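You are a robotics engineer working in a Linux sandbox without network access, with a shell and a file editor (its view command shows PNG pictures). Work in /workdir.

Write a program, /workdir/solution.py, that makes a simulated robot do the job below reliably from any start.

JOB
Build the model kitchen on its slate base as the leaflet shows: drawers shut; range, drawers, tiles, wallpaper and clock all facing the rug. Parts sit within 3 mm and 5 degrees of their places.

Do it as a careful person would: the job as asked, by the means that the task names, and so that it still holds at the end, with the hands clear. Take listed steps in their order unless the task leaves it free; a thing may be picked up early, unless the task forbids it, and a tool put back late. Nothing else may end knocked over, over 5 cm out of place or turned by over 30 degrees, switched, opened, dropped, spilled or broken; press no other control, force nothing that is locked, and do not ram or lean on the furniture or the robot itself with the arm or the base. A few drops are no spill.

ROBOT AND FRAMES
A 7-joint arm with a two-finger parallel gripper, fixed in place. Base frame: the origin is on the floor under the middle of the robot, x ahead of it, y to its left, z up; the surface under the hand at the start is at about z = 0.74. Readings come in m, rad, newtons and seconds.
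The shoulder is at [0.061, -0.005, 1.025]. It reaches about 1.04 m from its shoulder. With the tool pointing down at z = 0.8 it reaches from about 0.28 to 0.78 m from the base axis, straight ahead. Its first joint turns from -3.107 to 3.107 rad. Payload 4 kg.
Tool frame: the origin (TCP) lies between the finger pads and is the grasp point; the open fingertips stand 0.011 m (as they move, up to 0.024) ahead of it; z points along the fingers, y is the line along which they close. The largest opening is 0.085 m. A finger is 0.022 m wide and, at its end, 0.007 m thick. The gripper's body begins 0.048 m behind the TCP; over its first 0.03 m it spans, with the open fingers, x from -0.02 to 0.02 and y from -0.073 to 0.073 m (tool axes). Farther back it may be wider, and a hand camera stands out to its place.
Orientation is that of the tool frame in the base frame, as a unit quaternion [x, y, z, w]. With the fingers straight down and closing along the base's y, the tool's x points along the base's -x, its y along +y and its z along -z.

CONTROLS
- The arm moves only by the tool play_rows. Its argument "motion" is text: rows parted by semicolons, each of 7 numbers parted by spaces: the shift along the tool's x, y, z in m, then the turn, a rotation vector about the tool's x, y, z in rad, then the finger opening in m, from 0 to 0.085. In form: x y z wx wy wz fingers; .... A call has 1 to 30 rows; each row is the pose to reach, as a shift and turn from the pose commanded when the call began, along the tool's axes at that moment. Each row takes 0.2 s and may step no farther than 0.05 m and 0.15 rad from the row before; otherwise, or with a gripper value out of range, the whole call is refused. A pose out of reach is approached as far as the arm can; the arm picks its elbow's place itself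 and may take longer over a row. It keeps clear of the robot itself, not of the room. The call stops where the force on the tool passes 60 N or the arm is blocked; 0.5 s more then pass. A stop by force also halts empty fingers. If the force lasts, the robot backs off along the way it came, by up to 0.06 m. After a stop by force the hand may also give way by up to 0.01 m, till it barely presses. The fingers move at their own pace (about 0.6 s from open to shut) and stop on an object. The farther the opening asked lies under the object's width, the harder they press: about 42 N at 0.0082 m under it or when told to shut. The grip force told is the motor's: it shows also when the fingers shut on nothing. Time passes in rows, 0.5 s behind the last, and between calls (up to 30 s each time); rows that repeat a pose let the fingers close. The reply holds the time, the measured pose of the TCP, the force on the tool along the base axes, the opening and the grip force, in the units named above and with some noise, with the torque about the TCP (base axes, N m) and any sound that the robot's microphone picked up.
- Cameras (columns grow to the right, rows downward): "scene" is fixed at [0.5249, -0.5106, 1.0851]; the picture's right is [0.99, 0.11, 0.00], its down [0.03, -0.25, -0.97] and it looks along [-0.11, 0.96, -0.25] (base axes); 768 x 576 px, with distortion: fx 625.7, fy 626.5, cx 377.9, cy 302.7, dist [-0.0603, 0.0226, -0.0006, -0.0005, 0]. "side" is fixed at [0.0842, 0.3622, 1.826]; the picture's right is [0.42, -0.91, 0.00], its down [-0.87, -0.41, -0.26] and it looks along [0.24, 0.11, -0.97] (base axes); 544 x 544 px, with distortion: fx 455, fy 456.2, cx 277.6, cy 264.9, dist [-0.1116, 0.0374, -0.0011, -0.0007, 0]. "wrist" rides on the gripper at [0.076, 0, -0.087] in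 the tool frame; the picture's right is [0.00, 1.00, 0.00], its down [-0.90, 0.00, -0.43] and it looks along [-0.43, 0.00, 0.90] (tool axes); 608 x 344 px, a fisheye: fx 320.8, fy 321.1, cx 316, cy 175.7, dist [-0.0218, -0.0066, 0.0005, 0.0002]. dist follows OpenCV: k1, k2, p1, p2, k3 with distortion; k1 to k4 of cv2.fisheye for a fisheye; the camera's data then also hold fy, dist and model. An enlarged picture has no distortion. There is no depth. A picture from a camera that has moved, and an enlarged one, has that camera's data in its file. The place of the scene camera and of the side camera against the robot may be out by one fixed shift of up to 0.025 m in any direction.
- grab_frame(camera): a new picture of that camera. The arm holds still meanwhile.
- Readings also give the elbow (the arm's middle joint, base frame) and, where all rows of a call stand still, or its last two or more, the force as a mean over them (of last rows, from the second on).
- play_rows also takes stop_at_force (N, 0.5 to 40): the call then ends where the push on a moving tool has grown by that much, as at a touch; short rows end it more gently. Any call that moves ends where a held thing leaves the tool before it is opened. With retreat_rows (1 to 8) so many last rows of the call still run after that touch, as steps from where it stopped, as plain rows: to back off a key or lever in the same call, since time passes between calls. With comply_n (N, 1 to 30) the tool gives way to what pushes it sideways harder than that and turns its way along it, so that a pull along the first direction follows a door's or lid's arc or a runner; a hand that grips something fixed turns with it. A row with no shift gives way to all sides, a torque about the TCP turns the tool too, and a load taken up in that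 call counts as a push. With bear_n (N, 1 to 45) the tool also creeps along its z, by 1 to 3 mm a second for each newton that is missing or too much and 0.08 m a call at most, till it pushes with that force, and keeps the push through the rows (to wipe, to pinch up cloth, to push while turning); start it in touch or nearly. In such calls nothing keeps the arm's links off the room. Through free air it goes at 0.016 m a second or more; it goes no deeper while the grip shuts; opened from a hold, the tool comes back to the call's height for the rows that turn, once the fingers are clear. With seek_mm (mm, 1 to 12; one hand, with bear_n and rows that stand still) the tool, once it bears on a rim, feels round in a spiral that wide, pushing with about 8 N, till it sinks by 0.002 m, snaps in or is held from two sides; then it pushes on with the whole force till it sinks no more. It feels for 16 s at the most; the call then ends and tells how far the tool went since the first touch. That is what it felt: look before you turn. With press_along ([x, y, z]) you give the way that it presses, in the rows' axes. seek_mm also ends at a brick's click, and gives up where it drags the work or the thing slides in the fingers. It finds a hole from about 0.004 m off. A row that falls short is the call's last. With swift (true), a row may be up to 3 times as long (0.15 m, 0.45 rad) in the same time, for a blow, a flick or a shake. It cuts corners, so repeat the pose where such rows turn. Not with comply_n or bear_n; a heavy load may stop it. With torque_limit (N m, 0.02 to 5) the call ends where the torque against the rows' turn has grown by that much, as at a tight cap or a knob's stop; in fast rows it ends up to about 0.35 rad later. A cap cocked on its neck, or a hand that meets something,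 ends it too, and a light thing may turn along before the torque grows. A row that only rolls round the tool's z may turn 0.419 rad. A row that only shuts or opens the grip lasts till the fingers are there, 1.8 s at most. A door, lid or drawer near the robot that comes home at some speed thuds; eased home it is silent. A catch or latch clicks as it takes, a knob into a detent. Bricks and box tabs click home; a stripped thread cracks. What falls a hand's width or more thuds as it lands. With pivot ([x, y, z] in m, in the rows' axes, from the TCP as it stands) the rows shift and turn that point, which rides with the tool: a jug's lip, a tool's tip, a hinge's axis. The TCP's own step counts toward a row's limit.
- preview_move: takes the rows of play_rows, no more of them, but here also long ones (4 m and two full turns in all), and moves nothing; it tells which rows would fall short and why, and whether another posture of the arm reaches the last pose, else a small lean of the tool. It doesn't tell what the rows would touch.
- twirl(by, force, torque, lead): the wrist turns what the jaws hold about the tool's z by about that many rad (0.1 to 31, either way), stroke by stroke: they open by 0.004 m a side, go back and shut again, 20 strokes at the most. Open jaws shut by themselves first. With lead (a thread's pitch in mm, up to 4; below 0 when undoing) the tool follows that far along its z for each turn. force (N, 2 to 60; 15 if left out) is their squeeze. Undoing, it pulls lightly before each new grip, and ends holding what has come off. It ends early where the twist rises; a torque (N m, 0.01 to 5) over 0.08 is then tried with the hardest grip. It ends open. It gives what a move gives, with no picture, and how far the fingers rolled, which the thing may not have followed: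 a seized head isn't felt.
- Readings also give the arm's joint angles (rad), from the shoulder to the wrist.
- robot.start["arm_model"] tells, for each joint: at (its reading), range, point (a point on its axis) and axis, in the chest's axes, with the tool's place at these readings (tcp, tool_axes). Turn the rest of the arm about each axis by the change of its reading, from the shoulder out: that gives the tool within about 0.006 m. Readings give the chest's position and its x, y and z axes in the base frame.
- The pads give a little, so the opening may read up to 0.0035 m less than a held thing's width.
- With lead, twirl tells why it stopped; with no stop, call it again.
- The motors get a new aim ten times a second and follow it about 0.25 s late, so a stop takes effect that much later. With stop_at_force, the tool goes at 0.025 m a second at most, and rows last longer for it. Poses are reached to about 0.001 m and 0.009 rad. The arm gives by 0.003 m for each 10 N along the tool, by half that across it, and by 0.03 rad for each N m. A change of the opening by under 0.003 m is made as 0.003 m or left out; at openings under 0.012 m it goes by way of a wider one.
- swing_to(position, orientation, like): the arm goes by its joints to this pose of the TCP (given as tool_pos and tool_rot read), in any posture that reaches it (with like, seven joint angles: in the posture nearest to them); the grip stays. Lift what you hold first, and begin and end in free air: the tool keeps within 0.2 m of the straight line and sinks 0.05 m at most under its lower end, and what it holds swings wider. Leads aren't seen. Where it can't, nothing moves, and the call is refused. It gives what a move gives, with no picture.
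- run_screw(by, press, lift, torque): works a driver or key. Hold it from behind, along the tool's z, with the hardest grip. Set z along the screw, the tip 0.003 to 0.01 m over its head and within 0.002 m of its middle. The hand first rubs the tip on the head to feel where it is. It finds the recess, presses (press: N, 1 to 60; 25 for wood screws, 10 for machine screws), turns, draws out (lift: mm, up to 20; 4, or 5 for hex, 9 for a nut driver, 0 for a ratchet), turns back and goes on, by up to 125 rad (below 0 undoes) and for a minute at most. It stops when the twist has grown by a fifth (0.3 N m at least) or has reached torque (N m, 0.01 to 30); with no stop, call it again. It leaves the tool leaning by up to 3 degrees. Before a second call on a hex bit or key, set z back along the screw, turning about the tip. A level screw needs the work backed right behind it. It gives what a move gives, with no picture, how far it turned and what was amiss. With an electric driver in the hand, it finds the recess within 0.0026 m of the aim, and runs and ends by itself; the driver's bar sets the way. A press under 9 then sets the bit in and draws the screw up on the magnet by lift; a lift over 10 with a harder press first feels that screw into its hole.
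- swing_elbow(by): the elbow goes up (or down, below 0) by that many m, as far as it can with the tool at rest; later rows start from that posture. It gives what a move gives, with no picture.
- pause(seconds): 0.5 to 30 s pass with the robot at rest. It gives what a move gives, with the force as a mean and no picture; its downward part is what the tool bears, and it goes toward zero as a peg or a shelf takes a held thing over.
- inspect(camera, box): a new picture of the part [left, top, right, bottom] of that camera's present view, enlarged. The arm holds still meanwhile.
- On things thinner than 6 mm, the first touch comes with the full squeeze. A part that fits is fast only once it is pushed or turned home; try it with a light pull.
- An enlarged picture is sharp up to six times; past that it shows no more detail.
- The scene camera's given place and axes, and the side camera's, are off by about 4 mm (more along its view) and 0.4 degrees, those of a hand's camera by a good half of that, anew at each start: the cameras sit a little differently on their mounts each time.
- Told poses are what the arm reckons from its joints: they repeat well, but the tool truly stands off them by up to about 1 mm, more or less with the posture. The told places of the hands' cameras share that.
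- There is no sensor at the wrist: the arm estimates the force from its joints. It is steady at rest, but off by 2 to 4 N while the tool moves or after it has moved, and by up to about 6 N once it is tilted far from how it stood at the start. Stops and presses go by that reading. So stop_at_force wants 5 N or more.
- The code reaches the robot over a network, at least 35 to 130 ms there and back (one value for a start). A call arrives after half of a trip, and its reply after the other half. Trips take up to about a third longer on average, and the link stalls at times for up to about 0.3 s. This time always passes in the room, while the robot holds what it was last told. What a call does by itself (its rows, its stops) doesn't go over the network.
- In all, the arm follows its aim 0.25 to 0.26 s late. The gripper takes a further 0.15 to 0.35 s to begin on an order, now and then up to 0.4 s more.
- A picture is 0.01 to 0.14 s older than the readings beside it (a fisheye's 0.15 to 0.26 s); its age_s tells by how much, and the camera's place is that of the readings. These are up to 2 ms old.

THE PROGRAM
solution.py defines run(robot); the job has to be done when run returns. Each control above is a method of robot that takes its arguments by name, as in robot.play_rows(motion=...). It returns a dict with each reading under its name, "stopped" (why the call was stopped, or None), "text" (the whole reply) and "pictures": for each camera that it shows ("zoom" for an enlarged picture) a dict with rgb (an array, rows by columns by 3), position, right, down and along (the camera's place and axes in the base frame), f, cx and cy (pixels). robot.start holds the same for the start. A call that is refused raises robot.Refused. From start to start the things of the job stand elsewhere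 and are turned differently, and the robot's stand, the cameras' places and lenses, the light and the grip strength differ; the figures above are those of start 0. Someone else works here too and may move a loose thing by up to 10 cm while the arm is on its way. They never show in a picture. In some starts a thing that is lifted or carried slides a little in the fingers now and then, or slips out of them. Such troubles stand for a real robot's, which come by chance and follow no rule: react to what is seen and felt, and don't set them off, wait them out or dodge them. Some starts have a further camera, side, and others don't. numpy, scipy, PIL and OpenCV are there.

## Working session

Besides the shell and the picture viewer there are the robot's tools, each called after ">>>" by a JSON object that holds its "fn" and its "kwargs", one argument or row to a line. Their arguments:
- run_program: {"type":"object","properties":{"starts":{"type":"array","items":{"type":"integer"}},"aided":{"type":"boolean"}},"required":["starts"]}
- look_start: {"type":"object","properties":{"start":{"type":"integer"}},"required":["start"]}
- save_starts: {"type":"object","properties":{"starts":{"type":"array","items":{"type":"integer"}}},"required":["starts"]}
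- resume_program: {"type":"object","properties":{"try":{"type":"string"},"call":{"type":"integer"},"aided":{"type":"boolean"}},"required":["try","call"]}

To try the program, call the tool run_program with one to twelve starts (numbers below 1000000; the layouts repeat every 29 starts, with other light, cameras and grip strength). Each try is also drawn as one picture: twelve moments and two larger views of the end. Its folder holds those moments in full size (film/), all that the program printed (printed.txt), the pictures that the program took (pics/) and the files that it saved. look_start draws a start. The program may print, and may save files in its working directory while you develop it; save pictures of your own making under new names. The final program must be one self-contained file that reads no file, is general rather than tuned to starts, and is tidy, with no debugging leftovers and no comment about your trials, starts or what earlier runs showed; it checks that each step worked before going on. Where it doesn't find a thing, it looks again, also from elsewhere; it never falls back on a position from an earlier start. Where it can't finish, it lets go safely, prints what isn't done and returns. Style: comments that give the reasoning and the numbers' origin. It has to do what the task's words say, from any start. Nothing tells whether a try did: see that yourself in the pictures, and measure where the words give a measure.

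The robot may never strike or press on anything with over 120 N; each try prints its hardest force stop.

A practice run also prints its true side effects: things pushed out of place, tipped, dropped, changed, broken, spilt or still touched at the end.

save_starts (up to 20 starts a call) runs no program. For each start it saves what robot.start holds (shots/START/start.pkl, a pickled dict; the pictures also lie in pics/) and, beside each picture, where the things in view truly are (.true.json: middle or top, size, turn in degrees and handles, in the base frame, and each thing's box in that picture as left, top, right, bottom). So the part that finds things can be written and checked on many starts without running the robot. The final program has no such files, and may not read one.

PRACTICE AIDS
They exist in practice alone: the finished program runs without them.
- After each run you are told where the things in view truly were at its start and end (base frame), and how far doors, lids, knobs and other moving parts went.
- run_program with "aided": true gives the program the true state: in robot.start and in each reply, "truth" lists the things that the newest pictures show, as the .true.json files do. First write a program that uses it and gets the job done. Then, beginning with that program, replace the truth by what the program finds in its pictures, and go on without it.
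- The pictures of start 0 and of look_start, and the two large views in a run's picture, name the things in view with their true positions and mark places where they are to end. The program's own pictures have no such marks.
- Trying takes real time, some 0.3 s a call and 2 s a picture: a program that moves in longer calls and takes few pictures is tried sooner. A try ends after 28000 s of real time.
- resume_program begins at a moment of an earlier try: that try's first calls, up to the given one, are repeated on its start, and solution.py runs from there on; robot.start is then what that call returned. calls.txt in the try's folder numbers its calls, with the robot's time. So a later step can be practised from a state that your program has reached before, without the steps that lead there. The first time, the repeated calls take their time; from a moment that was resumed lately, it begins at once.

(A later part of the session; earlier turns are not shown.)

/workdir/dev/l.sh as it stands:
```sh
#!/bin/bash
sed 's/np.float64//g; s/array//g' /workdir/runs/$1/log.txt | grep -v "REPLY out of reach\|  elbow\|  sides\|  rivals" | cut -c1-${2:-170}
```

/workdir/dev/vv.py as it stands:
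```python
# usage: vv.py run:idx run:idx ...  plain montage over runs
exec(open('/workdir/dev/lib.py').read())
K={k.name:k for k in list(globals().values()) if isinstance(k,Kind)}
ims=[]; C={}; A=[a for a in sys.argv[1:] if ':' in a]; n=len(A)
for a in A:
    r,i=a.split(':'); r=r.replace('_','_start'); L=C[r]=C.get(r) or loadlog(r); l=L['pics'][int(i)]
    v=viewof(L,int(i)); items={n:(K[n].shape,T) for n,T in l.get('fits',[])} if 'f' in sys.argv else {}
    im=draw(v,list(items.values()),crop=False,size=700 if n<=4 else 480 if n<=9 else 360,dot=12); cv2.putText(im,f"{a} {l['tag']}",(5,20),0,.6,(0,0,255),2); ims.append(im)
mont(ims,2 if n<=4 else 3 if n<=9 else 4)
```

```bash
cd /workdir; cat src/k_panel.py
```

```text
# ---------------------------------------------------------------- the two panels

RACK_SLOT_DEPTH, RACK_SLOT_WIDTH = 18.5 * MM, 8 * MM
# The camera is 76 mm off the pads. Gripped this near to its end, a panel shows it that end down to the foot.
FROM_END, NIP = 58 * MM, 5.5 * MM
SLOT_TRIES = np.array([0, 0.4, -0.4, 0.8, -0.8, 1.3, -1.3]) * MM  # a slot is 0.6 mm wider than its panel
PANEL_ROOM = 9 * MM  # by which the fingers open wider than a panel


def panel_grasp(kind, side, depth, skew=0.0):
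    """The tool's pose on a panel's top edge, near the end on that side, and the gap that the panel fills.

    Fingers that lean forward by `skew` touch it with just the front pad's tip and along the back of its top.
    """
    length, half, height = kind.shape.hi
    lean, width = turn(EX * skew), 2 * half * np.cos(skew) + depth * np.sin(skew)
    tip = np.array([side * (length - FROM_END), -half, height - depth]) + lean @ EY * width / 2
    R = lean @ np.c_[side * EX, -side * EY, -EZ]
    return pose(tip - R[:, 2] * fingertip(width), R), width


def nip_depth(kind, skew):
    """The depth at which the back pad overlaps the panel by NIP."""
    return (NIP + 2 * kind.shape.hi[1] * np.sin(skew)) / np.cos(skew)


class PanelFitter(Fitter):
    """Draws the panels from their rack and sets them into the base."""

    nipped = False  # whether the held panel still has its foot in the rack
    first_grasp = None  # the tool's pose on the held panel before any sliding

    def fits_hand(self, poses, opening, *but):
        return all(joints(T) is not None for T in poses) and self.world.clearance([(hand(opening), T) for T in poses], 0.004, but) > 2.5 * MM

    def fit_racked(self, panel, views, reaches=CLOSE_FIT):
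        """Measures the rack and a panel in it, which may lean either way in its slot."""
        rack = self.world.all(RACK)[0]
        fit = self.fit(rack, views, reaches=reaches)
        if fit.share > SEEN and fit.length > 0.15 and not self.on_base(panel):
            panel.T, rack.T = fit.T @ inv(rack.T) @ panel.T, fit.T
        fit = self.fit(panel, views, reaches=reaches)
        if fit.share < SEEN:
            raise Lost(panel, "has been moved")
        panel.T = fit.T

    def study_rack(self, panel):
        self.fit_racked(panel, self.slant_views(panel), (8, 6, 5, 4, 3) + CLOSE_FIT)

    def grip_point(self):
        """The point of the held panel in the middle of what the pads cover."""
        tip = apply(inv(self.hold), EZ * fingertip(self.arm.opening))
        return np.array([tip[0], 0, (tip[2] + self.held.shape.hi[2]) / 2])

    def measure_panel(self, nipped=False):
        """Finds the held panel's pose in the fingers; tells whether it has moved between the pads.

        Edge-on, only its top and its near end show. Their long edges give its pose across the pads, and the
        short one at its foot tells how far its weight has swung it. How far it has slid takes a touch to tell.
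        """
        (length, _, height), side = self.held.shape.hi, np.sign(self.hold[0, 0])
        view = self.arm.picture(apply(self.arm.tool @ self.hold, (side * (length - 0.015), 0, 0.75 * height)), 0.04)
        if not self.holding():
            raise Trouble(f"the {self.held.kind.name} has slipped out of the fingers")
        grip = pose(self.grip_point())
        shape, before = transformed(self.held.shape, inv(grip)), view.tool @ self.hold @ grip
        shape.grazing = 0.0
        top, end = shape.p[:, 2] > shape.hi[2] - 0.1 * MM, side * shape.p[:, 0] > (side * shape.corners[:, 0]).max() - 0.1 * MM
        toe = end & (shape.p[:, 2] < shape.lo[2] + 0.1 * MM)
        if nipped:  # its foot is still in the rack, and it is seen aslant with its pattern beside the edges
            shape, slack = shape.weighted(np.where(toe, 4, top != end)), (0, MM, 0, 0.02, 0.006, 0.005)
            fit = max((refine(shape, before @ pose(EY * y * MM) @ spin(EX * lean * DEG), [view], (2, 1.2, 0.7, 0.5), slack)
                       for y in (0, -1) for lean in np.arange(-3, 3.1)), key=lambda fit: fit.evidence)
        else:
            foot, shape, across = shape.weighted(np.where(toe, 4, end & ~top)), shape.weighted(1 * (top != end)), (0, 0.3 * MM, 0, 0.02, 0, 0.005)
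            T, twists = refine(shape, before, [view], (2.5, 1.2, 0.7), across).T, np.arange(-5, 13, 0.2)
            fits = [refine(foot, T @ spin(EY * -side * twist * DEG), [view], (0.7,), np.zeros(6)) for twist in twists]
            T = fits[np.argmax([fit.evidence / MM - 0.5 * abs(twist) for fit, twist in zip(fits, twists)])].T
            fit = refine(shape, refine(foot, T, [view], (0.7, 0.5), (0, 0, 0, 0, 0.003, 0)).T, [view], (0.7, 0.5, 0.5), across)
        D = inv(before) @ fit.T
        log(f"  panel#{len(SAVED) - 1} {fit.share:.2f} {fit.length / MM:.0f}", D[:3, 3] / MM, turn_of(D) / DEG, round(self.arm.opening / MM, 1))  # DEV
        SAVED[-1].setdefault("fits", []).append((self.held.kind.name, fit.T @ inv(grip)))  # DEV
        SAVED[-1]["hold"] = self.hold  # DEV
        if fit.share > SEEN:
            self.hold = inv(view.tool) @ fit.T @ inv(grip)
        elif not nipped:
            raise Trouble(f"the {self.held.kind.name} does not show in the fingers")
        return abs(turn_of(D)[1]) > 0.8 * DEG

    def touch_down(self, T):
        """Presses the held panel onto what it stands on at that pose, which tells how deep in the fingers it is.

        Returns whether the arm was held up; in a weak grip the panel may slide up the fingers instead.
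        """
        for _ in range(4):
            self.way_back.append(self.arm.aim)
            stopped = not self.arm.follow([moved(self.arm.aim, -self.error(T) - EZ * 3.5 * MM)], 0.004, True, stop_at_force=1.5 * TOUCH)
            self.arm.pause()
            above = self.error(T)[2]
            log("  touched", self.error(T) / MM, self.arm.force)  # DEV
            self.hold = self.hold @ pose(EZ * -above)
            if stopped or above > -2.5 * MM:
                return True
        return False

    def reach_round(self, panel, G, opening):
        """Brings the open fingers round the racked panel, along their own direction, and looks again on the way."""
        self.arm.grip, views = opening, []
        self.go(panel.T @ G @ pose(EZ * -0.06))
        for back in (0.035, 0.0):
            views.append(self.picture(apply(panel.T, G[:3, 3] + 0.03 * (G[:3, 0] - EZ)), 0.07))
            self.fit_racked(panel, views)
            self.enter(panel.T @ G @ pose(EZ * -back), **({} if back else {"stop_at_force": TOUCH}))

    def grip_panel(self, panel, G, width, squeeze):
        self.arm.set_grip(width - squeeze)
        self.arm.pause()
        log("  gripped", round(self.arm.opening / MM, 1), width / MM, self.arm.reply["grasp_force"], self.arm.force)  # DEV
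        if self.arm.opening < width - 2.5 * MM:
            raise Lost(panel, "is not in the fingers")
        self.world.things.remove(panel)
        self.held, self.hold, self.width, self.way_back, self.first_grasp = panel, inv(G), 2 * panel.shape.hi[1], [], G

    def draw(self, upright):
        """Lifts the held panel out of its slot. It would wedge there, and take the rack along, if it leant by over 2 degrees."""
        top = self.held.shape.hi * [0, 0, 1]
        shift = apply(upright, top) - apply(self.arm.aim @ self.hold, top)
        self.move([moved(self.arm.aim, shift + EZ * z) for z in (0.002, RACK_SLOT_DEPTH + 0.005)], stride=0.004)

    def stand_out(self, panel, upright, side, depth):
        """Gets a panel into a deep grip that fingers parallel to it cannot get to in the rack.

        Leaning fingers twist it the more the deeper they grip. So they only nip its edge, and draw it up
        and forward until it leans in the mouth of its slot. That holds its foot while they slide down it.
        """
        kind, half = panel.kind, panel.shape.hi[1]

        def notched(lean, inside=1.0, short=0.0):
            """Leaning over the slot's front rim, that far into the slot, or `short` of as far as it then goes."""
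            inside = min(inside, (RACK_SLOT_WIDTH - 2 * half * np.cos(lean)) / np.sin(lean) - short)
            return upright @ pose((0, -RACK_SLOT_WIDTH / 2, RACK_SLOT_DEPTH), turn(EX * lean)) @ pose((0, half, -inside))

        def nip_fits(skew):
            G, width = panel_grasp(kind, side, nip_depth(kind, skew), skew)
            return self.fits_hand([panel.T @ G @ pose(EZ * -0.06), panel.T @ G, moved(upright @ G, EZ * 0.015)], width + PANEL_ROOM, panel)

        def slide_fits(lean):
            poses = [moved(notched(lean) @ panel_grasp(kind, side, d)[0], EZ * z) for d in (NIP, depth) for z in (0, 0.015)]
            return self.fits_hand(poses, 2 * half + PANEL_ROOM, panel)

        skew = next(filter(nip_fits, np.arange(6, 45) * DEG), None)
        freed = next(filter(slide_fits, np.arange(18, 26) * DEG), None)  # at less the tile panel would slip back down
        if skew is None or freed is None:
            raise Trouble(f"no way to take the {kind.name}")
        lean = freed + 2 * DEG
        log("  nip", side, skew / DEG, lean / DEG)  # DEV
        G, width = panel_grasp(kind, side, nip_depth(kind, skew), skew)
        self.reach_round(panel, G, width + PANEL_ROOM)
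        self.grip_panel(panel, G, width, width - 2 * half + 3 * MM)
        tilt, self.nipped = 0.0, True
        for stage in ([(1 * DEG, 17 * MM), (2 * DEG, 10 * MM), (3.5 * DEG, 6 * MM)], [(lean / 2, 4.5 * MM), (lean, 4.5 * MM)]):
            way = []
            for angle, inside in stage:
                # The nip is a hinge, and the fingers come parallel to the panel as that leans.
                self.hold = self.hold @ about(self.grip_point(), EX * skew * (angle - tilt) / lean)
                way.append(notched(angle, inside, MM) @ inv(self.hold))
                tilt = angle
            self.way_back += [self.arm.aim] + way[:-1]
            self.move(way, stride=0.005, pressing=True)
            self.measure_panel(nipped=True)
            log("  notch", self.error(notched(angle, inside, MM)) @ upright[:3, :3] / MM, turn_of(inv(notched(angle)) @ self.arm.tool @ self.hold) / DEG, self.arm.force)  # DEV
        self.touch_down(notched(lean))
        snap(self, kind.name[:4] + "a", upright[:3, 3] + EZ * 0.08)  # DEV
        self.release(2 * half + PANEL_ROOM)
        G, width = panel_grasp(kind, side, depth)
        self.way_back, self.nipped = [], False
        self.move([notched(lean) @ G], stride=0.008)
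        snap(self, kind.name[:4] + "b", upright[:3, 3] + EZ * 0.08)  # DEV
        self.grip_panel(panel, G, width, SQUEEZE)
        self.move([notched(freed, 4 * MM) @ G, moved(notched(freed) @ G, EZ * 0.015)], stride=0.004, pressing=True)
        self.measure_panel()
        snap(self, kind.name[:4] + "c", upright[:3, 3] + EZ * 0.08)  # DEV

    def fetch_panel(self, place):
        kind, rack, target = place.kind, self.world.all(RACK)[0], self.target(place)
        panel = self.world.all(kind)[0]
        self.arm.tag = "panel"  # DEV
        self.study_rack(panel)
        upright = panel.T if self.on_base(panel) else rack.T @ pose((inv(rack.T) @ panel.T)[0, 3] * EX + IN_RACK[kind][:3, 3])
        # The end nearer to the robot first; the deeper the grip, the more it can slide before the panel is lost.
        sides = sorted((1, -1), key=lambda side: polar(moved(upright, side * 0.05 * upright[:3, 0]))[1])
        for side, depth in itertools.product(sides, np.arange(32, 15, -4) * MM):
            G, width = panel_grasp(kind, side, depth)
            if self.fits_hand([target @ G, moved(target @ G, EZ * 0.05)], width + PANEL_ROOM, panel):
                break
        else:
            raise Trouble(f"no way to set the {kind.name} in")
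        log("plan", kind.name, side, depth)  # DEV
        if self.on_base(panel) or self.fits_hand([panel.T @ G, moved(panel.T @ G, EZ * 0.06)], width + PANEL_ROOM, panel):
            self.reach_round(panel, G, width + PANEL_ROOM)
            self.grip_panel(panel, G, width, SQUEEZE)
            self.measure_panel()
            self.draw(upright)
        else:
            self.stand_out(panel, upright, side, depth)
        return panel

    def rack_group(self):
        rack = self.world.all(RACK)[0]
        return [rack] + [panel for panel in self.loose(*IN_RACK) if gap(*panel.body, *rack.body, 0.01) < 5 * MM and panel.T[2, 2] > 0.9]

    def swing(self, side, angle):
        """How the rack moves when that end of it is pulled forward: friction holds a point 40 mm beyond its middle."""
        return about(apply(self.world.all(RACK)[0].T, (-side * 0.04, 0.021, 0)), EZ * -side * angle)

    def rack_hook(self, side, angle):
        """A way to swing the rack: with the fingers round an end of the wall, low down, where that juts out of it."""
        group, wall, length = self.rack_group(), self.world.all(WALL)[0], WALL.shape.hi[0] / MM
        ends = [(EY, box(side * (length - 14), side * length, -3.5, 3.5, z - 7, z + 7)) for z in (40, 55, 70)]
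        for grasp in grasps(WALL, [EZ], SKEWS[4:-4], ends):
            T, opening = wall.T @ grasp.G, grasp.openings[0]
            way = [self.swing(side, s * angle) @ T for s in (0.33, 0.67, 1)]
            if self.fits_hand([T @ pose(EZ * -0.06), T], opening, wall) and gap(hand(opening), T, *wall.body, 3 * MM) >= 3 * MM:
                if self.fits_hand(way + [way[-1] @ pose(EZ * -0.06)], opening, *group):
                    return grasp
        return None

    def swing_rack(self, side, angle):
        wall = self.world.all(WALL)[0]
        self.arm.tag = "drag"  # DEV
        self.study_rack(wall)
        grasp = self.rack_hook(side, angle)
        if grasp is None:
            raise Trouble("no way to move the rack")
        log("swing rack", side, angle / DEG, grasp.G[:3, 3] / MM, grasp.G[:3, 2], grasp.skew / DEG)  # DEV
        self.reach_round(wall, grasp.G, grasp.openings[0])
        self.arm.set_grip(grasp.openings[1] - 3 * MM)
        D, self.way_back = self.swing(side, angle), []
        self.move([self.swing(side, s * angle) @ self.arm.aim for s in (0.33, 0.67, 1)], stride=0.005, pressing=True, stop_at_force=2 * TOUCH)
        log("  swung", self.arm.force)  # DEV
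        snap(self, f"drag{len(SAVED)}", wall.T[:3, 3] + EZ * 0.08)  # DEV
        for thing in self.rack_group():
            thing.T = D @ thing.T
        self.arm.set_grip(grasp.openings[0])
        self.move([self.arm.aim @ pose(EZ * -0.06)])
        self.arm.grip = WIDE_OPEN
        self.find_group(self.rack_group())
        self.study_rack(wall)

    def slanted(self, place, corner, depth, along, slant=1.0):
        """The pose of a long part whose corner is `depth` into the slot and `along` it, and whose other end is 6 mm higher."""
        side = np.sign(corner[0])
        return self.target(place) @ flat(side * along, 0, place.sink - depth) @ about(corner, EY * slant * 3 * MM / corner[0])

    def fit_slotted(self, thing, place, views):
        """Measures a long part in its slot; either end of it may be up to the slot's depth too high."""
        T, length = self.target(place), thing.shape.hi[0]
        rises = [(0, 0), (1, 1)] + [pair for rise in (0.33, 0.67, 1) for pair in ((0, rise), (rise, 0))]
        poses = [T @ pose(EZ * place.sink * (left + right) / 2, turn(EY * place.sink * (left - right) / (2 * length))) @ spin(EX * lean * DEG)
                 for left, right in rises for lean in ((-1.5, 0, 1.5) if thing.kind in IN_RACK else (0,))]
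        slack = MM, 0.5 * MM if thing.kind in IN_RACK else 2 * MM, 1.5 * MM, 0.01, 0.01, 0.005
        others, ends = self.world.bodies(thing), np.outer((length, -length), EX)
        fits = [refine(thing.shape, U, views, (3,) + CLOSE_FIT, slack, others, blur=BLUR) for U in poses]
        # Its long level edges fit as well at other heights if it leans, but it cannot be lower than the slot's floor.
        fits = [fit for fit in fits if apply(inv(T) @ fit.T, ends)[:, 2].min() > -1.5 * MM]
        fit = max(fits + [self.fit(thing, views, T)], key=lambda fit: fit.share + 0.05 * (abs(fit.T[2, 3] - T[2, 3]) < 0.1 * MM))
        log(f"  slotted#{len(SAVED) - 1} {fit.share:.2f} {fit.length / MM:.0f}", (inv(T) @ fit.T)[:3, 3] / MM, turn_of(inv(T) @ fit.T) / DEG)  # DEV
        SAVED[-1].setdefault("fits", []).append((thing.kind.name, fit.T))  # DEV
        return fit

    def slant_views(self, thing):
        """Views of a long part from the front left and the front right."""
        self.arm.grip, X = WIDE_OPEN, apply(thing.T, 0.6 * thing.shape.hi * EZ)
        return self.looks((around(X, 0.04), 0.33, EZ + thing.T[:3, :3] @ (side, -0.9, 0), 0.17, [thing]) for side in (-0.5, 0.5))

    def ease_in(self, place, corner, along, beyond):
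        """Sets a long part in, one corner first and `along` short of the slot's end.

        Aiming `beyond` its place, the corner slides up to that end, so that the other one clears the rim.
        """
        thing, last = self.held, self.slanted(place, corner, 4 * MM, along)
        self.feel_in(last, 4 * MM, np.outer(SLOT_TRIES, last[:3, 1]))
        start = moved(self.arm.aim, -last[:3, 0] * (self.error(last) @ last[:3, 0]))
        for depth, along, slant in ((4 * MM, beyond, 1), (7 * MM, beyond, 0.7), (9 * MM, beyond / 2, 0.3), (place.sink, 0, 0)):
            T = self.slanted(place, corner, min(depth, place.sink), along, slant)
            self.enter(T @ inv(last) @ start, stride=0.002, pressing=True)
            self.arm.pause()
            log("  ease", round(depth / MM), self.error(T) @ T[:3, :3] / MM, turn_of(inv(T) @ self.arm.tool @ self.hold) / DEG, self.arm.force)  # DEV
            if self.error(T)[2] > 1.5 * MM + 0.15 * depth:
                snap(self, thing.kind.name[:4] + "stuck", T[:3, 3] + EZ * 0.05)  # DEV
                raise Trouble(f"the {thing.kind.name} stuck on its way in")
        self.release(self.arm.opening + PANEL_ROOM)
        # It may have turned in the fingers with one end up on the rim, which shows only from the side.
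        views = self.rise(thing)
        fit = self.fit_slotted(thing, place, views + self.slant_views(thing))
        snap(self, thing.kind.name[:4], self.base.T[:3, 3] + EZ * 0.08)  # DEV
        if fit.share < SEEN:
            raise Lost(thing, "did not stay where it was put", True)
        thing.T = fit.T
        if apply(inv(self.target(place)) @ fit.T, np.outer((1, -1), corner))[:, 2].max() > 2.5 * MM:
            raise Trouble(f"the {thing.kind.name} is not all the way in")

    def stand(self, T, again):
        """Stands the held panel on the base at that pose, which tells how deep it is in the fingers, and lifts it again.

        Tells whether it stood level; if not, the push has turned it between the pads.
        """
        panel = self.held
        self.steer(moved(T, EZ * 0.012))
        if not self.touch_down(T):
            raise Trouble(f"the {panel.kind.name} finds no footing")
        standing = self.arm.tool
        self.steer(moved(T, EZ * 0.005))
        self.way_back = []
        turned = self.measure_panel()
        if turned:
            self.hold = self.hold @ pose(EZ * (T[2, 3] - lowest([(panel.shape, standing @ self.hold)])))
        far, angle = apart(inv(self.hold), self.first_grasp)
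        # If it turns again, or little is left of the grip, it stands between the loose fingers while they take a new one.
        if turned and again or not turned and (far > 7 * MM or angle > 6 * DEG):
            log("REGRIP", far / MM, angle / DEG)  # DEV
            self.steer(T, pressing=True)
            self.release(self.width + 4 * MM)
            self.move([pose(np.r_[panel.T[:2, 3], T[2, 3]], T[:3, :3]) @ self.first_grasp], stride=0.005)
            self.grip_panel(panel, self.first_grasp, self.width, SQUEEZE)
            return False
        return not turned

    def slot_in(self, place):
        """Sets a panel into the base. The picture shows its corner and the slot side by side."""
        corner, views, along = np.sign(self.hold[0, 0]) * self.held.shape.hi * EX, [], -3 * MM
        self.arm.tag = "slot"  # DEV
        behind = flat(0, 7.5 * MM, place.sink)  # on the strip of the base behind the slot

        def measure_base():
            views.append(self.picture(apply(self.target(place), 0.7 * corner + EZ * place.sink), 0.09))
            self.shift(self.base, self.fit(self.base, views).T)

        self.go(moved(self.target(place) @ behind, EZ * 0.014) @ inv(self.hold))
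        self.measure_panel()
        for attempt in range(6):
            measure_base()
            if self.stand(self.target(place) @ behind, attempt % 2):
                self.square_up(self.slanted(place, corner, -0.004, along))
                measure_base()
                if not self.measure_panel():
                    self.steer(self.slanted(place, corner, -0.003, along))
                    log("  corner", apply(inv(self.target(place)) @ self.arm.tool @ self.hold, corner) / MM - corner / MM, turn_of(inv(self.target(place)) @ self.arm.tool @ self.hold) / DEG)  # DEV
                    return self.ease_in(place, corner, along, 1.8 * MM)
            self.enter(moved(self.arm.aim, EZ * 0.008))
        raise Trouble(f"the {self.held.kind.name} keeps sliding in the fingers")

    def cap(self, place, plan):
        """Sets the mantel on the tile panel. It hides that from above, so the panel is measured from in front."""
        self.arm.tag = "mantel"  # DEV
        corner, along = np.sign(self.hold[0, 0]) * TILES.shape.hi * EX, 2 * MM
        front = -self.target(place)[:3, 1]
        self.approach(place, np.eye(4), [EZ * (place.sink + height) + front * 0.022 for height in (0.025, 0.008)])
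        self.square_up(self.slanted(place, corner, -0.006, along))
        self.check_hold()
        self.steer(self.slanted(place, corner, -0.003, along))
        self.ease_in(place, corner, along, -0.8 * MM)
```

```bash
cd /workdir; dev/l.sh 047_start16 170 | grep -n "=== 18" | head; dev/l.sh 047_start16 170 | awk '/=== 18/{f=1} f' | grep -v "  model#\|  audit" | head -150
```

```text
560:[1628] === 18 clock
590:[2106] === 18 clock
609:[2547] === 18 clock
658:[2880] === 18 clock
667:[3008] === 18 clock
686:[3424] === 18 clock
[1628] === 18 clock
[1642]   fit#297 clock 0.80 383 [ 0.12 -0.05 -0.  ] 0.2 
[1642]   fit#297 clock 0.73 384 [ 0.07  0.01 -0.  ] 0.3 
[1642]   marks 0.94
[1642]   marks 0.35
[1642] plan clock 0.38 [ 0.    0.   37.84] [ 0.  0. -1.] 0.0482 0.0402
[1644]   fit#298 clock 0.84 157 [ 0.25  0.05 -0.  ] 0.4 
[1644]   fit#298 clock 0.84 157 [ 0.25  0.05 -0.  ] 0.4 
[1647]   fit#299 clock 0.85 163 [-0.15  0.22 -0.  ] 0.0 
[1647]   fit#299 clock 0.84 320 [-0.06  0.11 -0.  ] 0.1 
[1649]   fit#300 clock 0.86 169 [ 0.11 -0.17 -0.  ] -0.1 
[1649]   fit#300 clock 0.85 489 [ 0.02 -0.05 -0.  ] -0.1 
[1652]   gripped 27.6 28.2 34.4 [-0.37 -0.22  2.67]
[1652]   fit#301 clock 0.88 141 [ 0.31 -0.31 -0.  ] 0.4 
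[1653]   low way (44, (0.0))
[1655]   REPLY stopped in row 6 the held thing left the tool; the commanded pose is now the measured one
[1655]   short stopped in row 6: the held thing left the tool; the commanded pose is now the measured one [0.03 0.14] [ 1.4 -0.5  1.1]
[1656] STOP [0.356, 1.141, -0.239, 0.805, 0.232, 1.22, 1.688] [ 0.48  1.07  0.    0.93 -0.    1.14  1.61] [0.48 0.66 0.78 0.   0.   1.61] ((0.03318723258227238), (0.13616
[1656] TROUBLE the arm stopped (stopped in row 6: the held thing left the tool; the commanded pose is now the measured one)
[1658] DROPPED clock at [352.76  83.91   2.17]
[1696] hunt#305 clock 0.50 -> 0.48 [342.48  87.81 -15.48] up [-0.   -1.   -0.04]
[1722] hunt#308 clock 0.48 -> 0.47 [342.62  87.82 -15.48] up [ 0.   -1.   -0.04]
[1749] hunt#311 clock 0.35 -> 0.43 [413.45  53.98  -2.49] up [ 0.13 -0.01  0.99]
[1792] hunt#318 clock 0.43 -> 0.36 [456.77 242.71  -4.53] up [ 0. -0.  1.]
[1838] hunt#321 clock 0.31 -> 0.29 [415.76 -85.39  -8.09] up [-0.98 -0.11  0.14]
[1863] hunt#324 clock 0.27 -> 0.25 [555.82  35.16  -4.36] up [ 0.87  0.44 -0.23]
[2005]   short None [0.   0.01] [ 0.1 -0.5 -0.7]
[2055] hunt#349 clock 0.65 -> 0.52 [ 94.76  41.41 136.08] up [-0.48  0.01 -0.88]
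[2079] hunt#352 clock 0.64 -> 0.51 [ 65.73  44.31 137.92] up [ 0.07  0.29 -0.95]
[2106] hunt#355 clock 0.49 -> 0.43 [-96.49  47.85 138.57] up [-0.95  0.25 -0.2 ]
[2106] === 18 clock
[2130]   fit#359 clock 0.40 382 [-1.42 -0.37  0.48] -0.6 
[2130]   fit#359 clock 0.41 378 [-0.74  0.27 -0.38] -1.2 
[2130]   marks 0.35
[2130]   marks 0.38
[2130] TROUBLE the clock has been moved
[2172] clock 0.36 -> clock 0.44 [278.08   6.76]
[2178] clock 0.36 -> clock 0.46 [256.12  16.4 ]
[2184] clock 0.36 -> clock 0.46 [149.47  50.83]
[2196] clock 0.34 -> clock 0.34 [101.33 -82.09]
[2216] hunt#372 clock 0.50 -> 0.46 [ 88.35  39.52 137.25] up [-0.37 -0.47 -0.8 ]
[2238] hunt#375 clock 0.50 -> 0.47 [  3.3   42.66 138.36] up [ 0.17 -0.29 -0.94]
[2270] hunt#378 clock 0.48 -> 0.46 [ 20.21 -43.26   6.46] up [ 0.02  0.99 -0.1 ]
[2437] clock 0.46 -> clock 0.44 [373.22 322.54]
[2443] clock 0.42 -> clock 0.42 [421.68 322.2 ]
[2450] clock 0.36 -> clock 0.41 [325.2  332.86]
[2496] hunt#409 clock 0.63 -> 0.57 [-86.56  38.   135.76] up [-0.01  0.06 -1.  ]
[2523] hunt#412 clock 0.61 -> 0.50 [ 52.95  39.33 136.27] up [-0.98  0.02 -0.2 ]
[2547] hunt#415 clock 0.52 -> 0.49 [-44.21  37.78 144.49] up [ 0.02  0.05 -1.  ]
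[2547] === 18 clock
[2574]   fit#419 clock 0.41 317 [1.47 0.86 0.16] -2.4 
[2574]   fit#419 clock 0.49 326 [ 0.16 -0.54  0.11] -0.1 
[2574]   marks 0.29
[2574]   marks 0.33
[2574] TROUBLE the clock has been moved
[2618] clock 0.44 -> clock 0.49 [149.73  49.87]
[2637] hunt#426 clock 0.69 -> 0.56 [ 87.71  40.5  137.38] up [ 0.01 -0.42 -0.91]
[2660] hunt#429 clock 0.56 -> 0.41 [ -8.9   16.82 129.84] up [-0.06  0.54  0.84]
[2682] hunt#432 clock 0.55 -> 0.50 [ 32.43  39.72 135.35] up [-0.03  0.49 -0.87]
[2880]   fit#444 base 0.83 7565 [-0.03 -0.33 -0.  ] -0.0 
[2880]   fit#444 tile panel 0.65 239 [ 0.45 -0.83  0.  ] 0.2 lean -0.39
[2880]   fit#444 mantel 0.68 3828 [1.55 0.73 0.02] 0.1 
[2880]   fit#444 vase 0.53 416 [-0.68  0.47  0.  ] -0.0 
[2880]   fit#444 plant 0.64 212 [-0.66 -0.13 -0.  ] 0.0 
[2880]   fit#444 hotplate lid 0.86 925 [-0.16  0.09 -0.  ] -0.0 
[2880]   fit#444 hotplate lid 0.80 1008 [-0.05  0.11 -0.  ] -0.0 
[2880]   fit#444 scone board 0.82 637 [0.08 0.5  0.  ] -0.0 
[2880]   fit#444 worktop 0.85 1323 [0.3  0.23 0.  ] -0.2 
[2880]   fit#444 worktop 0.86 1349 [0.05 0.14 0.  ] -0.2 
[2880]   fit#444 drawer 0.85 487 [-0.    0.21  0.  ] -0.1 
[2880]   fit#444 drawer 0.89 639 [0.1  0.38 0.  ] 0.2 
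[2880]   fit#444 drawer 0.87 559 [0.1  0.22 0.  ] 0.0 
[2880]   fit#444 drawer 0.76 593 [ 0.11 -0.07  0.  ] -0.4 
[2880]   fit#444 drawer 0.79 619 [-0.14  0.08  0.  ] 0.1 
[2880]   fit#444 drawer 0.80 644 [0.07 0.03 0.  ] -0.1 
[2880] === 18 clock
[2910]   fit#446 clock 0.44 389 [ 0.53  1.46 -0.28] -1.1 
[2910]   fit#446 clock 0.39 352 [-2.34 -1.26 -1.62] 1.1 
[2910]   marks 0.39
[2910]   marks 0.30
[2910] TROUBLE the clock has been moved
[2965] hunt#451 clock 0.66 -> 0.55 [ 63.24  38.46 148.06] up [-0.13  0.18  0.98]
[2988] hunt#454 clock 0.62 -> 0.52 [  3.57  38.06 128.94] up [-0.    1.   -0.04]
[3008] hunt#457 clock 0.60 -> 0.51 [ 32.57  40.61 135.7 ] up [-0.13  0.46 -0.88]
[3008] === 18 clock
[3028]   fit#461 clock 0.42 384 [-0.5   0.16  0.59] -3.9 
[3028]   fit#461 clock 0.38 388 [2.38 1.21 0.6 ] -0.9 
[3028]   marks 0.43
[3028]   marks 0.50
[3028] TROUBLE the clock has been moved
[3068] clock 0.40 -> clock 0.46 [255.86  20.38]
[3077] clock 0.37 -> clock 0.45 [269.97  10.55]
[3083] clock 0.35 -> clock 0.49 [272.23  10.34]
[3092] clock 0.35 -> clock 0.45 [278.21   6.79]
[3112] hunt#474 clock 0.50 -> 0.42 [ 63.22  44.73 144.95] up [0.08 0.07 0.99]
[3131] hunt#477 clock 0.49 -> 0.45 [-42.13  39.45 128.21] up [ 0.06  1.   -0.04]
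[3152] hunt#480 clock 0.47 -> 0.43 [-40.5   40.19 128.18] up [-0.17  0.98 -0.05]
[3305] clock 0.42 -> clock 0.38 [418.07 322.73]
[3310] clock 0.37 -> clock 0.41 [322.2  334.46]
[3317] clock 0.33 -> clock 0.31 [485.55 298.37]
[3363] hunt#511 clock 0.52 -> 0.42 [-96.93  30.2  138.46] up [ 0.05 -0.11 -0.99]
[3386] hunt#514 clock 0.52 -> 0.46 [ 79.23  38.42 132.76] up [ 1.   -0.01  0.02]
[3424] hunt#517 clock 0.47 -> 0.47 [342.06  88.29 -15.48] up [-0.   -1.   -0.04]
[3424] === 18 clock
[3441]   fit#521 clock 0.86 421 [-0.12 -0.2  -0.01] -0.3 
[3441]   fit#521 clock 0.43 442 [ 0.22 -0.87 -0.03] 0.6 
[3441]   marks 0.91
[3441]   marks 0.36
[3441] stage clock 1.06 [ 0.    0.64 -0.77] 0 [ 0.   -1.   -0.04] [0. 0. 1.]
[3449]   fit#522 clock 0.87 239 [-0.07  0.05 -0.01] -0.4 
[3449]   fit#522 clock 0.87 239 [-0.07  0.05 -0.01] -0.4 
[3451]   fit#523 clock 0.86 244 [-0.2   0.22 -0.01] 0.1 
[3451]   fit#523 clock 0.83 480 [-0.07  0.1  -0.01] 0.1 
[3454]   fit#524 clock 0.85 244 [ 0.09  0.25 -0.01] -0.0 
[3454]   fit#524 clock 0.83 724 [ 0.03  0.11 -0.02] 0.1 
[3456]   gripped 27.6 28.2 35.3 [ 0.31 -0.35 -0.79]
[3457]   fit#525 clock 0.76 235 [-0.16 -0.8   0.04] -1.1 
[3458]   low way (34, (0.0))
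[3469]   held#526 0.91
[3471]   held#527 0.91
[3474]   lowered [ 0.04 -0.21 -0.13] [0.44 0.3  0.96]
[3479]   fit#529 clock 0.84 495 [ 0.88 -1.75  0.  ] -1.6 
[3493]   fit#531 clock 0.82 379 [-0.31  0.21  0.  ] -0.7 
[3493]   fit#531 clock 0.72 379 [-0.35  0.28  0.  ] -0.7 
[3493]   marks 0.95
[3493]   marks 0.26
[3493] plan clock 0.26 [ 0.    0.   37.84] [ 0.  0. -1.] 0.0482 0.0402
[3497]   fit#532 clock 0.87 157 [ 0.36 -0.18 -0.  ] 0.2 
[3497]   fit#532 clock 0.87 157 [ 0.36 -0.18 -0.  ] 0.2 
[3499]   fit#533 clock 0.87 163 [-0.27  0.05 -0.  ] -0.1 
[3499]   fit#533 clock 0.85 320 [-0.15  0.02 -0.  ] -0.1 
[3502]   fit#534 clock 0.89 169 [ 0.02  0.06 -0.  ] 0.1 
[3502]   fit#534 clock 0.86 489 [ 0.01  0.02 -0.  ] 0.1 
[3504]   gripped 28.1 28.2 35.2 [ 0.68 -0.54 -0.01]
[3505]   fit#535 clock 0.88 142 [ 0.51 -0.79 -0.  ] 0.0 
[3505]   low way (39, (0.0))
[3518]   held#536 0.86
[3519]   fit#537 mantel 0.82 602 [-1.07 -1.13 -0.01] -0.1 
[3521]   held#538 0.82
[3522]   fit#539 mantel 0.80 1144 [0.13 0.08 0.  ] 0.0 
[3524]   held#540 0.88
[3525]   fit#541 mantel 0.82 1651 [-0.01 -0.04  0.  ] -0.0 
[3527]   feel [0. 0. 0.] [-0.1   0.32  1.84] [0.23 1.54 3.26]
[3532]   fit#543 clock 0.87 276 [-0.52 -0.57 -0.  ] 0.1 
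[3532] BUILT 18 clock [ 0.11 -1.   -1.11] 0.0
[3532] CHECKPOINT 18 2306
[3714]   fit#553 base 0.81 7624 [-0.04  0.01 -0.  ] 0.0 
[3714]   fit#553 tile panel 0.64 236 [ 1.07 -0.17  0.02] 0.2 lean 0.29
[3714]   fit#553 mantel 0.73 3682 [0.85 0.98 0.03] 0.1 
[3714]   fit#553 clock 0.60 613 [ 1.23 -0.58 -0.  ] -0.6 
```

```bash
cd /workdir; cat src/d_parts.py; python3 dev/vv.py f 047_16:305 047_16:306 047_16:349 047_16:409 047_16:426 047_16:451
```

```text
# ---------------------------------------------------------------- the kit, as measured in pictures
# Each part has its origin under its middle, x along its width and its front towards -y.

def band(x0, x1, y0, y1, bright=True):
    """The long edges of a stripe painted on the plane z = 0."""
    corners = [(x0, y0, 0), (x1, y0, 0), (x1, y1, 0), (x0, y1, 0)][::1 if bright else -1]
    return [(a, b, EZ) for a, b in zip(corners, corners[1:] + corners[:1]) if np.abs(np.subtract(a, b)).max() > 3]


def ring(x, y, r, bright):
    a = np.linspace(0, 2 * np.pi, 33)[::1 if bright else -1]
    corners = np.c_[x + r * np.cos(a), y + r * np.sin(a), 0 * a]
    return [(p, q, EZ) for p, q in zip(corners, corners[1:])]


def hole(x, r):
    """The dark mouth of a hole in the underside."""
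    return [(p, q, -EZ) for p, q, _ in ring(x, 0, r, True)]


def peg(x, y, z, height, radius):
    return lathe([(radius, z), (radius, z + height - 2.5), (0.72 * radius, z + height)], x, y, 12)


BASE_HEIGHT = 22 * MM
PEG_ROW, TILE_SLOT, WALL_SLOT = 13.2, 43.55, 63.5


def base_shape():
    """The base, with its origin on top: two slots, the joints of the slates and the rug's rings."""
    paint = band(-125.6, 125.6, WALL_SLOT - 3.8, WALL_SLOT + 3.8, False) + band(-95.7, 95.7, TILE_SLOT - 3.25, TILE_SLOT + 3.25, False)
    for y, x0, x1 in ((24.6, -130, 130), (-8.4, -130, 130), (-41.4, -130, -15), (-41.4, 48, 130)):
        paint += band(x0, x1, y - 0.74, y + 0.74)
    for first, y0, y1 in ((-83.2, 27, 34), (-110, -6, 22), (-83.2, -39, -10), (-110, -72, -44)):
        for x in np.arange(first, 130, 50.93):
            if y0 > -10 or not -15 < x < 48:
                paint += band(x - 0.74, x + 0.74, y0, y1)
    for k in range(7):
        paint += ring(16, -44.7, 26.5 - 3 * k, k % 2 == 0)
    pegs = [peg(s * x, PEG_ROW, 0, 7, r) for x, r in ((40.4, 4.2), (81, 3.2), (113, 3.2)) for s in (1, -1)]
    return Shape([box(-134.8, 134.8, -74.4, 74.4, -BASE_HEIGHT / MM, 0)] + pegs, paint, 4)


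def carcass_shape():
    sides = [box(-29, -25.5, -23.5, 23.5, 0, 68.6), box(25.5, 29, -23.5, 23.5, 0, 68.6), box(-25.5, 25.5, 20.5, 23.5, 0, 68.6)]
    boards = [box(-25.5, 25.5, -23.5, 20.5, *z) for z in ((0, 9.1), (26.1, 28.6), (45.6, 48.1), (65.1, 68.6))]
    return Shape(sides + boards + [peg(x, -2.3, 68.6, 4.4, 3) for x in (-16, 16)])


def drawer_shape():
    return Shape([box(-27.3, 27.3, -23.5, -19.5, 0, 17.2), box(-24.6, -21.6, -19.5, 23.5, 0, 15.7), box(21.6, 24.6, -19.5, 23.5, 0, 15.7),
                  box(-21.6, 21.6, 20.5, 23.5, 0, 15.7), box(-21.6, 21.6, -19.5, 20.5, 0, 2)])


def range_shape():
    """A block under a plate with three pegs; five bright handles stand off its front."""
    front = pose((0, -25.7, 0), turn(EX * np.pi / 2))
    handles = [band(x - 4.6, x + 4.6, z - 1.2, z + 1.2) for x, z in ((-51.7, 50), (35.8, 50), (-51.7, 22.3), (-2.8, 22.3), (35.8, 22.3))]
    blocks = [box(-66.4, 66.4, -25.5, 25.5, 67.3, 71.3), box(-66.4, 66.4, -23.6, 25.5, 0, 67.3)]
    return Shape(blocks + [peg(x, 0.2, 71.3, 5.5, 3) for x in (-42, 6.2, 45.2)],
                 [(*apply(front, (a, b)), -EY) for a, b, _ in sum(handles, [])], 3)


def mantel_shape():
    return Shape([box(-101, 101, -9.9, 9.9, 14, 17.3), box(-99, 99, -7.5, 7.5, 0, 14), box(55.2, 65.2, -2.3, 2.3, 17.3, 22.2),
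                  peg(-64.9, 0, 17.3, 5.4, 2.7), peg(-19.7, 0, 17.3, 5.4, 2.7)], step=3)


def clock_shape():
    """A drum on a foot; only the front has the dark dial."""
    a = np.arange(25) * np.pi / 12
    dial = np.c_[12 * np.cos(a), np.full(25, -6), 20.9 - 12 * np.sin(a)]
    drum = lathe([(14.1, -5.9), (14.1, 5.9)])[:, [0, 2, 1]] + [0, 0, 20.9]
    return Shape([drum, box(-10.9, 10.9, -6.85, 6.85, 0, 8.2)], [(p, q, -EY) for p, q in zip(dial, dial[1:])])


def leaflet_shape():
    """An A3 sheet with a printed frame, leaning back over its foot plate; the origin is under its lower edge."""
    sheet = pose((0, 0, 5), turn(EX * 60 * DEG))
    frame = band(-201.5, -200.5, 7, 250, False) + band(200.5, 201.5, 7, 250, False) + band(-201, 201, 6.8, 7.8, False)
    return Shape([apply(sheet, box(-210, 210, 0, 300, -3, 0)), box(-203, 203, 10, 192, 0, 4)],
                 [(*apply(sheet, (a, b)), sheet[:3, 2]) for a, b, _ in frame], 8)


class Kind:
    """A sort of thing: its shape, its tones against the table's, and how often it looks the same in a turn."""

    def __init__(self, name, shape, colours=(0, 0, 0), turns=1):
        self.name, self.shape, self.colours, self.turns = name, shape, np.atleast_2d(colours), turns
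        self.upright = flat(0, 0, -shape.lo[2])

    def marks(self):
        """The edges that tell its front from its back: those that a half turn does not bring onto others."""
        p = self.shape.p
        return self.shape.weighted(1 * ((cKDTree(p * [-1, -1, 1]).query(p)[0] > 2.6 * MM) | self.shape.bright.any(1)))

    def rests(self):
        """The ways in which it can lie on a level surface, from upright to upside down."""
        faces, middle, poses = ConvexHull(self.shape.corners).equations, self.shape.middle, [self.upright]
        for down in {ROUND: (EY,), 2: (EY, EX), 1: (EY, -EY, EX, -EX)}[self.turns] + (EZ,):
            # It lies on the face of its hull that is under its middle.
            *normal, offset = min(faces[faces[:, :3] @ down > 0.1], key=lambda f: -(f[:3] @ middle + f[3]) / (f[:3] @ down))
            R = Rotation.align_vectors([-EZ, np.cross(down, EZ) + EX * down[2]], [normal, np.cross(down, EZ) + EX * down[2]], [1e3, 1])[0].as_matrix()
            poses.append(pose(-(R @ middle) * [1, 1, 0] - EZ * offset, R))
        return poses


ROUND = 0
BASE = Kind("base", base_shape(), (-0.3, 0, -0.05))
CARCASS = Kind("carcass", carcass_shape(), (-0.14, 0.28, 0.31))
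DRAWER = Kind("drawer", drawer_shape(), (-0.22, 0.15, 0.11))
WORKTOP = Kind("worktop", Shape([box(-28.9, 28.9, -25.4, 25.4, 0, 7.6)], hole(-16, 3.5) + hole(16, 3.5)), (-0.67, -0.03, -0.09), 2)
RANGE = Kind("range", range_shape(), [(-0.66, -0.08, -0.1), (-0.9, -0.6, -0.15)])
SCONES = Kind("scone board", Shape([lathe([(17, 0), (17, 9.5)])], hole(0, 3.7), vague=[lathe([(13.5, 9.5), (12.5, 18)], sides=12)]), (-0.3, 0.29, 0.26), ROUND)
LID = Kind("hotplate lid", Shape([lathe([(15, 0), (15, 4)]), lathe([(15.5, 4), (15.5, 9.1), (12, 10), (7, 10.7), (1, 11)])], hole(0, 3.7)),
           (0, 0.02, 0.04), ROUND)
TILES = Kind("tile panel", Shape([box(-95, 95, -3, 3, 0, 130)], step=4))
MANTEL = Kind("mantel", mantel_shape(), (-0.12, 0.22, 0.3))
PLANT = Kind("plant", Shape([lathe([(7.9, 0), (9.5, 15.8)])], hole(0, 3.3), vague=[lathe([(5, 15.8), (9, 26), (4, 35)], sides=12)]),
             [(-0.7, -0.1, 0.06), (-0.4, 0.65, 0.13), (-0.8, -0.45, 0.16)], ROUND)
VASE = Kind("vase", Shape([lathe([(6.9, 0), (9.4, 5), (9.1, 12.3), (3.55, 18.3)]), lathe([(3.55, 18.3), (3.55, 21)])], hole(0, 3.3)),
            (-0.35, -0.6, -0.23), ROUND)
CLOCK = Kind("clock", clock_shape(), (-0.14, 0.23, 0.38))
WALL = Kind("wallpaper wall", Shape([box(-124.5, 124.5, -3.5, 3.5, 0, 196)], step=4))
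RACK = Kind("rack", Shape([box(-90, 90, *y, 0, 23.5) for y in ((-19, -4), (4, 38), (46, 61))], step=4))
# The two panels stand in the rack's slots, whose floors are 5 mm up; the wall leans back a little.
IN_RACK = {TILES: flat(0, 0, 5 * MM), WALL: pose((0, 42 * MM, 5 * MM), turn(EX * -1.5 * DEG))}
FULL_RACK = Kind("full rack", Shape([solid / MM for solid in RACK.shape.solids]
                                    + [apply(T, kind.shape.corners) / MM for kind, T in IN_RACK.items()], step=6), (-0.2, 0, 0))
LEAFLET = Kind("leaflet", leaflet_shape(), (0.1, -0.02, -0.05))
STAND = Kind("scene camera", Shape([box(-80, 80, -80, 80, -350, 80)], step=20))  # with room to spare
# The spares of another job lie beside the kit; the nuts look much like the lids.
NUT = Kind("nut", Shape([lathe([(12.4, 0), (12.4, 8), (10.7, 14), (6.2, 18.5), (1, 20)])]), (0.05, 0.02, 0.03), ROUND)
HINGE = Kind("hinge", Shape([box(-12, 12, -62, 62, 0, 10), box(-17, 17, 56, 80, 0, 30)], step=4), (-0.65, -0.29, -0.08))

# Large things first: what is found is ruled out as a place for the smaller ones.
STOCK = {RANGE: 1, CARCASS: 2, MANTEL: 1, DRAWER: 6, WORKTOP: 2, HINGE: 2, SCONES: 1, VASE: 1, PLANT: 1, CLOCK: 1, LID: 2, NUT: 4}

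# Where the pads may pinch: the closing axis and the block between them (mm). The first is the best;
# the last ones are for parts that are hard to reach or have fallen over.
PINCHES = {
    CARCASS: [(EX, box(-29, 29, -8, 8, 46, 66)), (EY, box(-8, 8, -23.5, 23.5, 45, 68)), (EX, box(-29, 29, -8, 8, 60, 68)),
              (EY, box(-8, 8, -23.5, 23.5, 61, 68)), (EX, box(-29, 29, -8, 8, 8, 28)), (EY, box(-8, 8, -23.5, 23.5, 2, 28))],
    DRAWER: [(EX, box(-27.3, 27.3, -23.5, -19.5, 2, 16)), (EY, box(-8, 8, -23.5, 23.5, 2, 15)), (EX, box(-24.6, 24.6, -4, 12, 2, 15))],
    WORKTOP: [(EX, box(-28.9, 28.9, -8, 8, 2, 7.6)), (EY, box(-8, 8, -25.4, 25.4, 2, 7.6))],
    RANGE: [(EY, box(x - 8, x + 8, -25.4, 25.4, *z)) for z in ((48, 70), (62, 70), (8, 30)) for x in (0, -35, 35)]
           + [(EZ, box(x - 8, x + 8, -15, 15, 0, 71.3)) for x in (-18, 26)],
    SCONES: [(EX, box(-17, 17, -3, 3, 2, 9.5))],
    LID: [(EX, box(-15.5, 15.5, -3, 3, 3, 9))],
    MANTEL: [(EY, box(x - 8, x + 8, -9.9, 9.9, 5, 17.3)) for x in (0, -40, 40, -80, 80)] + [(EZ, box(2, 18, -7, 7, 0, 17.3))],
    PLANT: [(EX, box(-9.5, 9.5, -3, 3, 10, 15.8))],  # a cone creeps up the pads, so it starts near their tips
    VASE: [(EX, box(-9.4, 9.4, -3, 3, 4, 12))],
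    CLOCK: [(EY, box(-8, 8, -6.85, 6.85, 2, 8.2)), (EX, box(-14.1, 14.1, -5, 5, 17, 25))],
}
```

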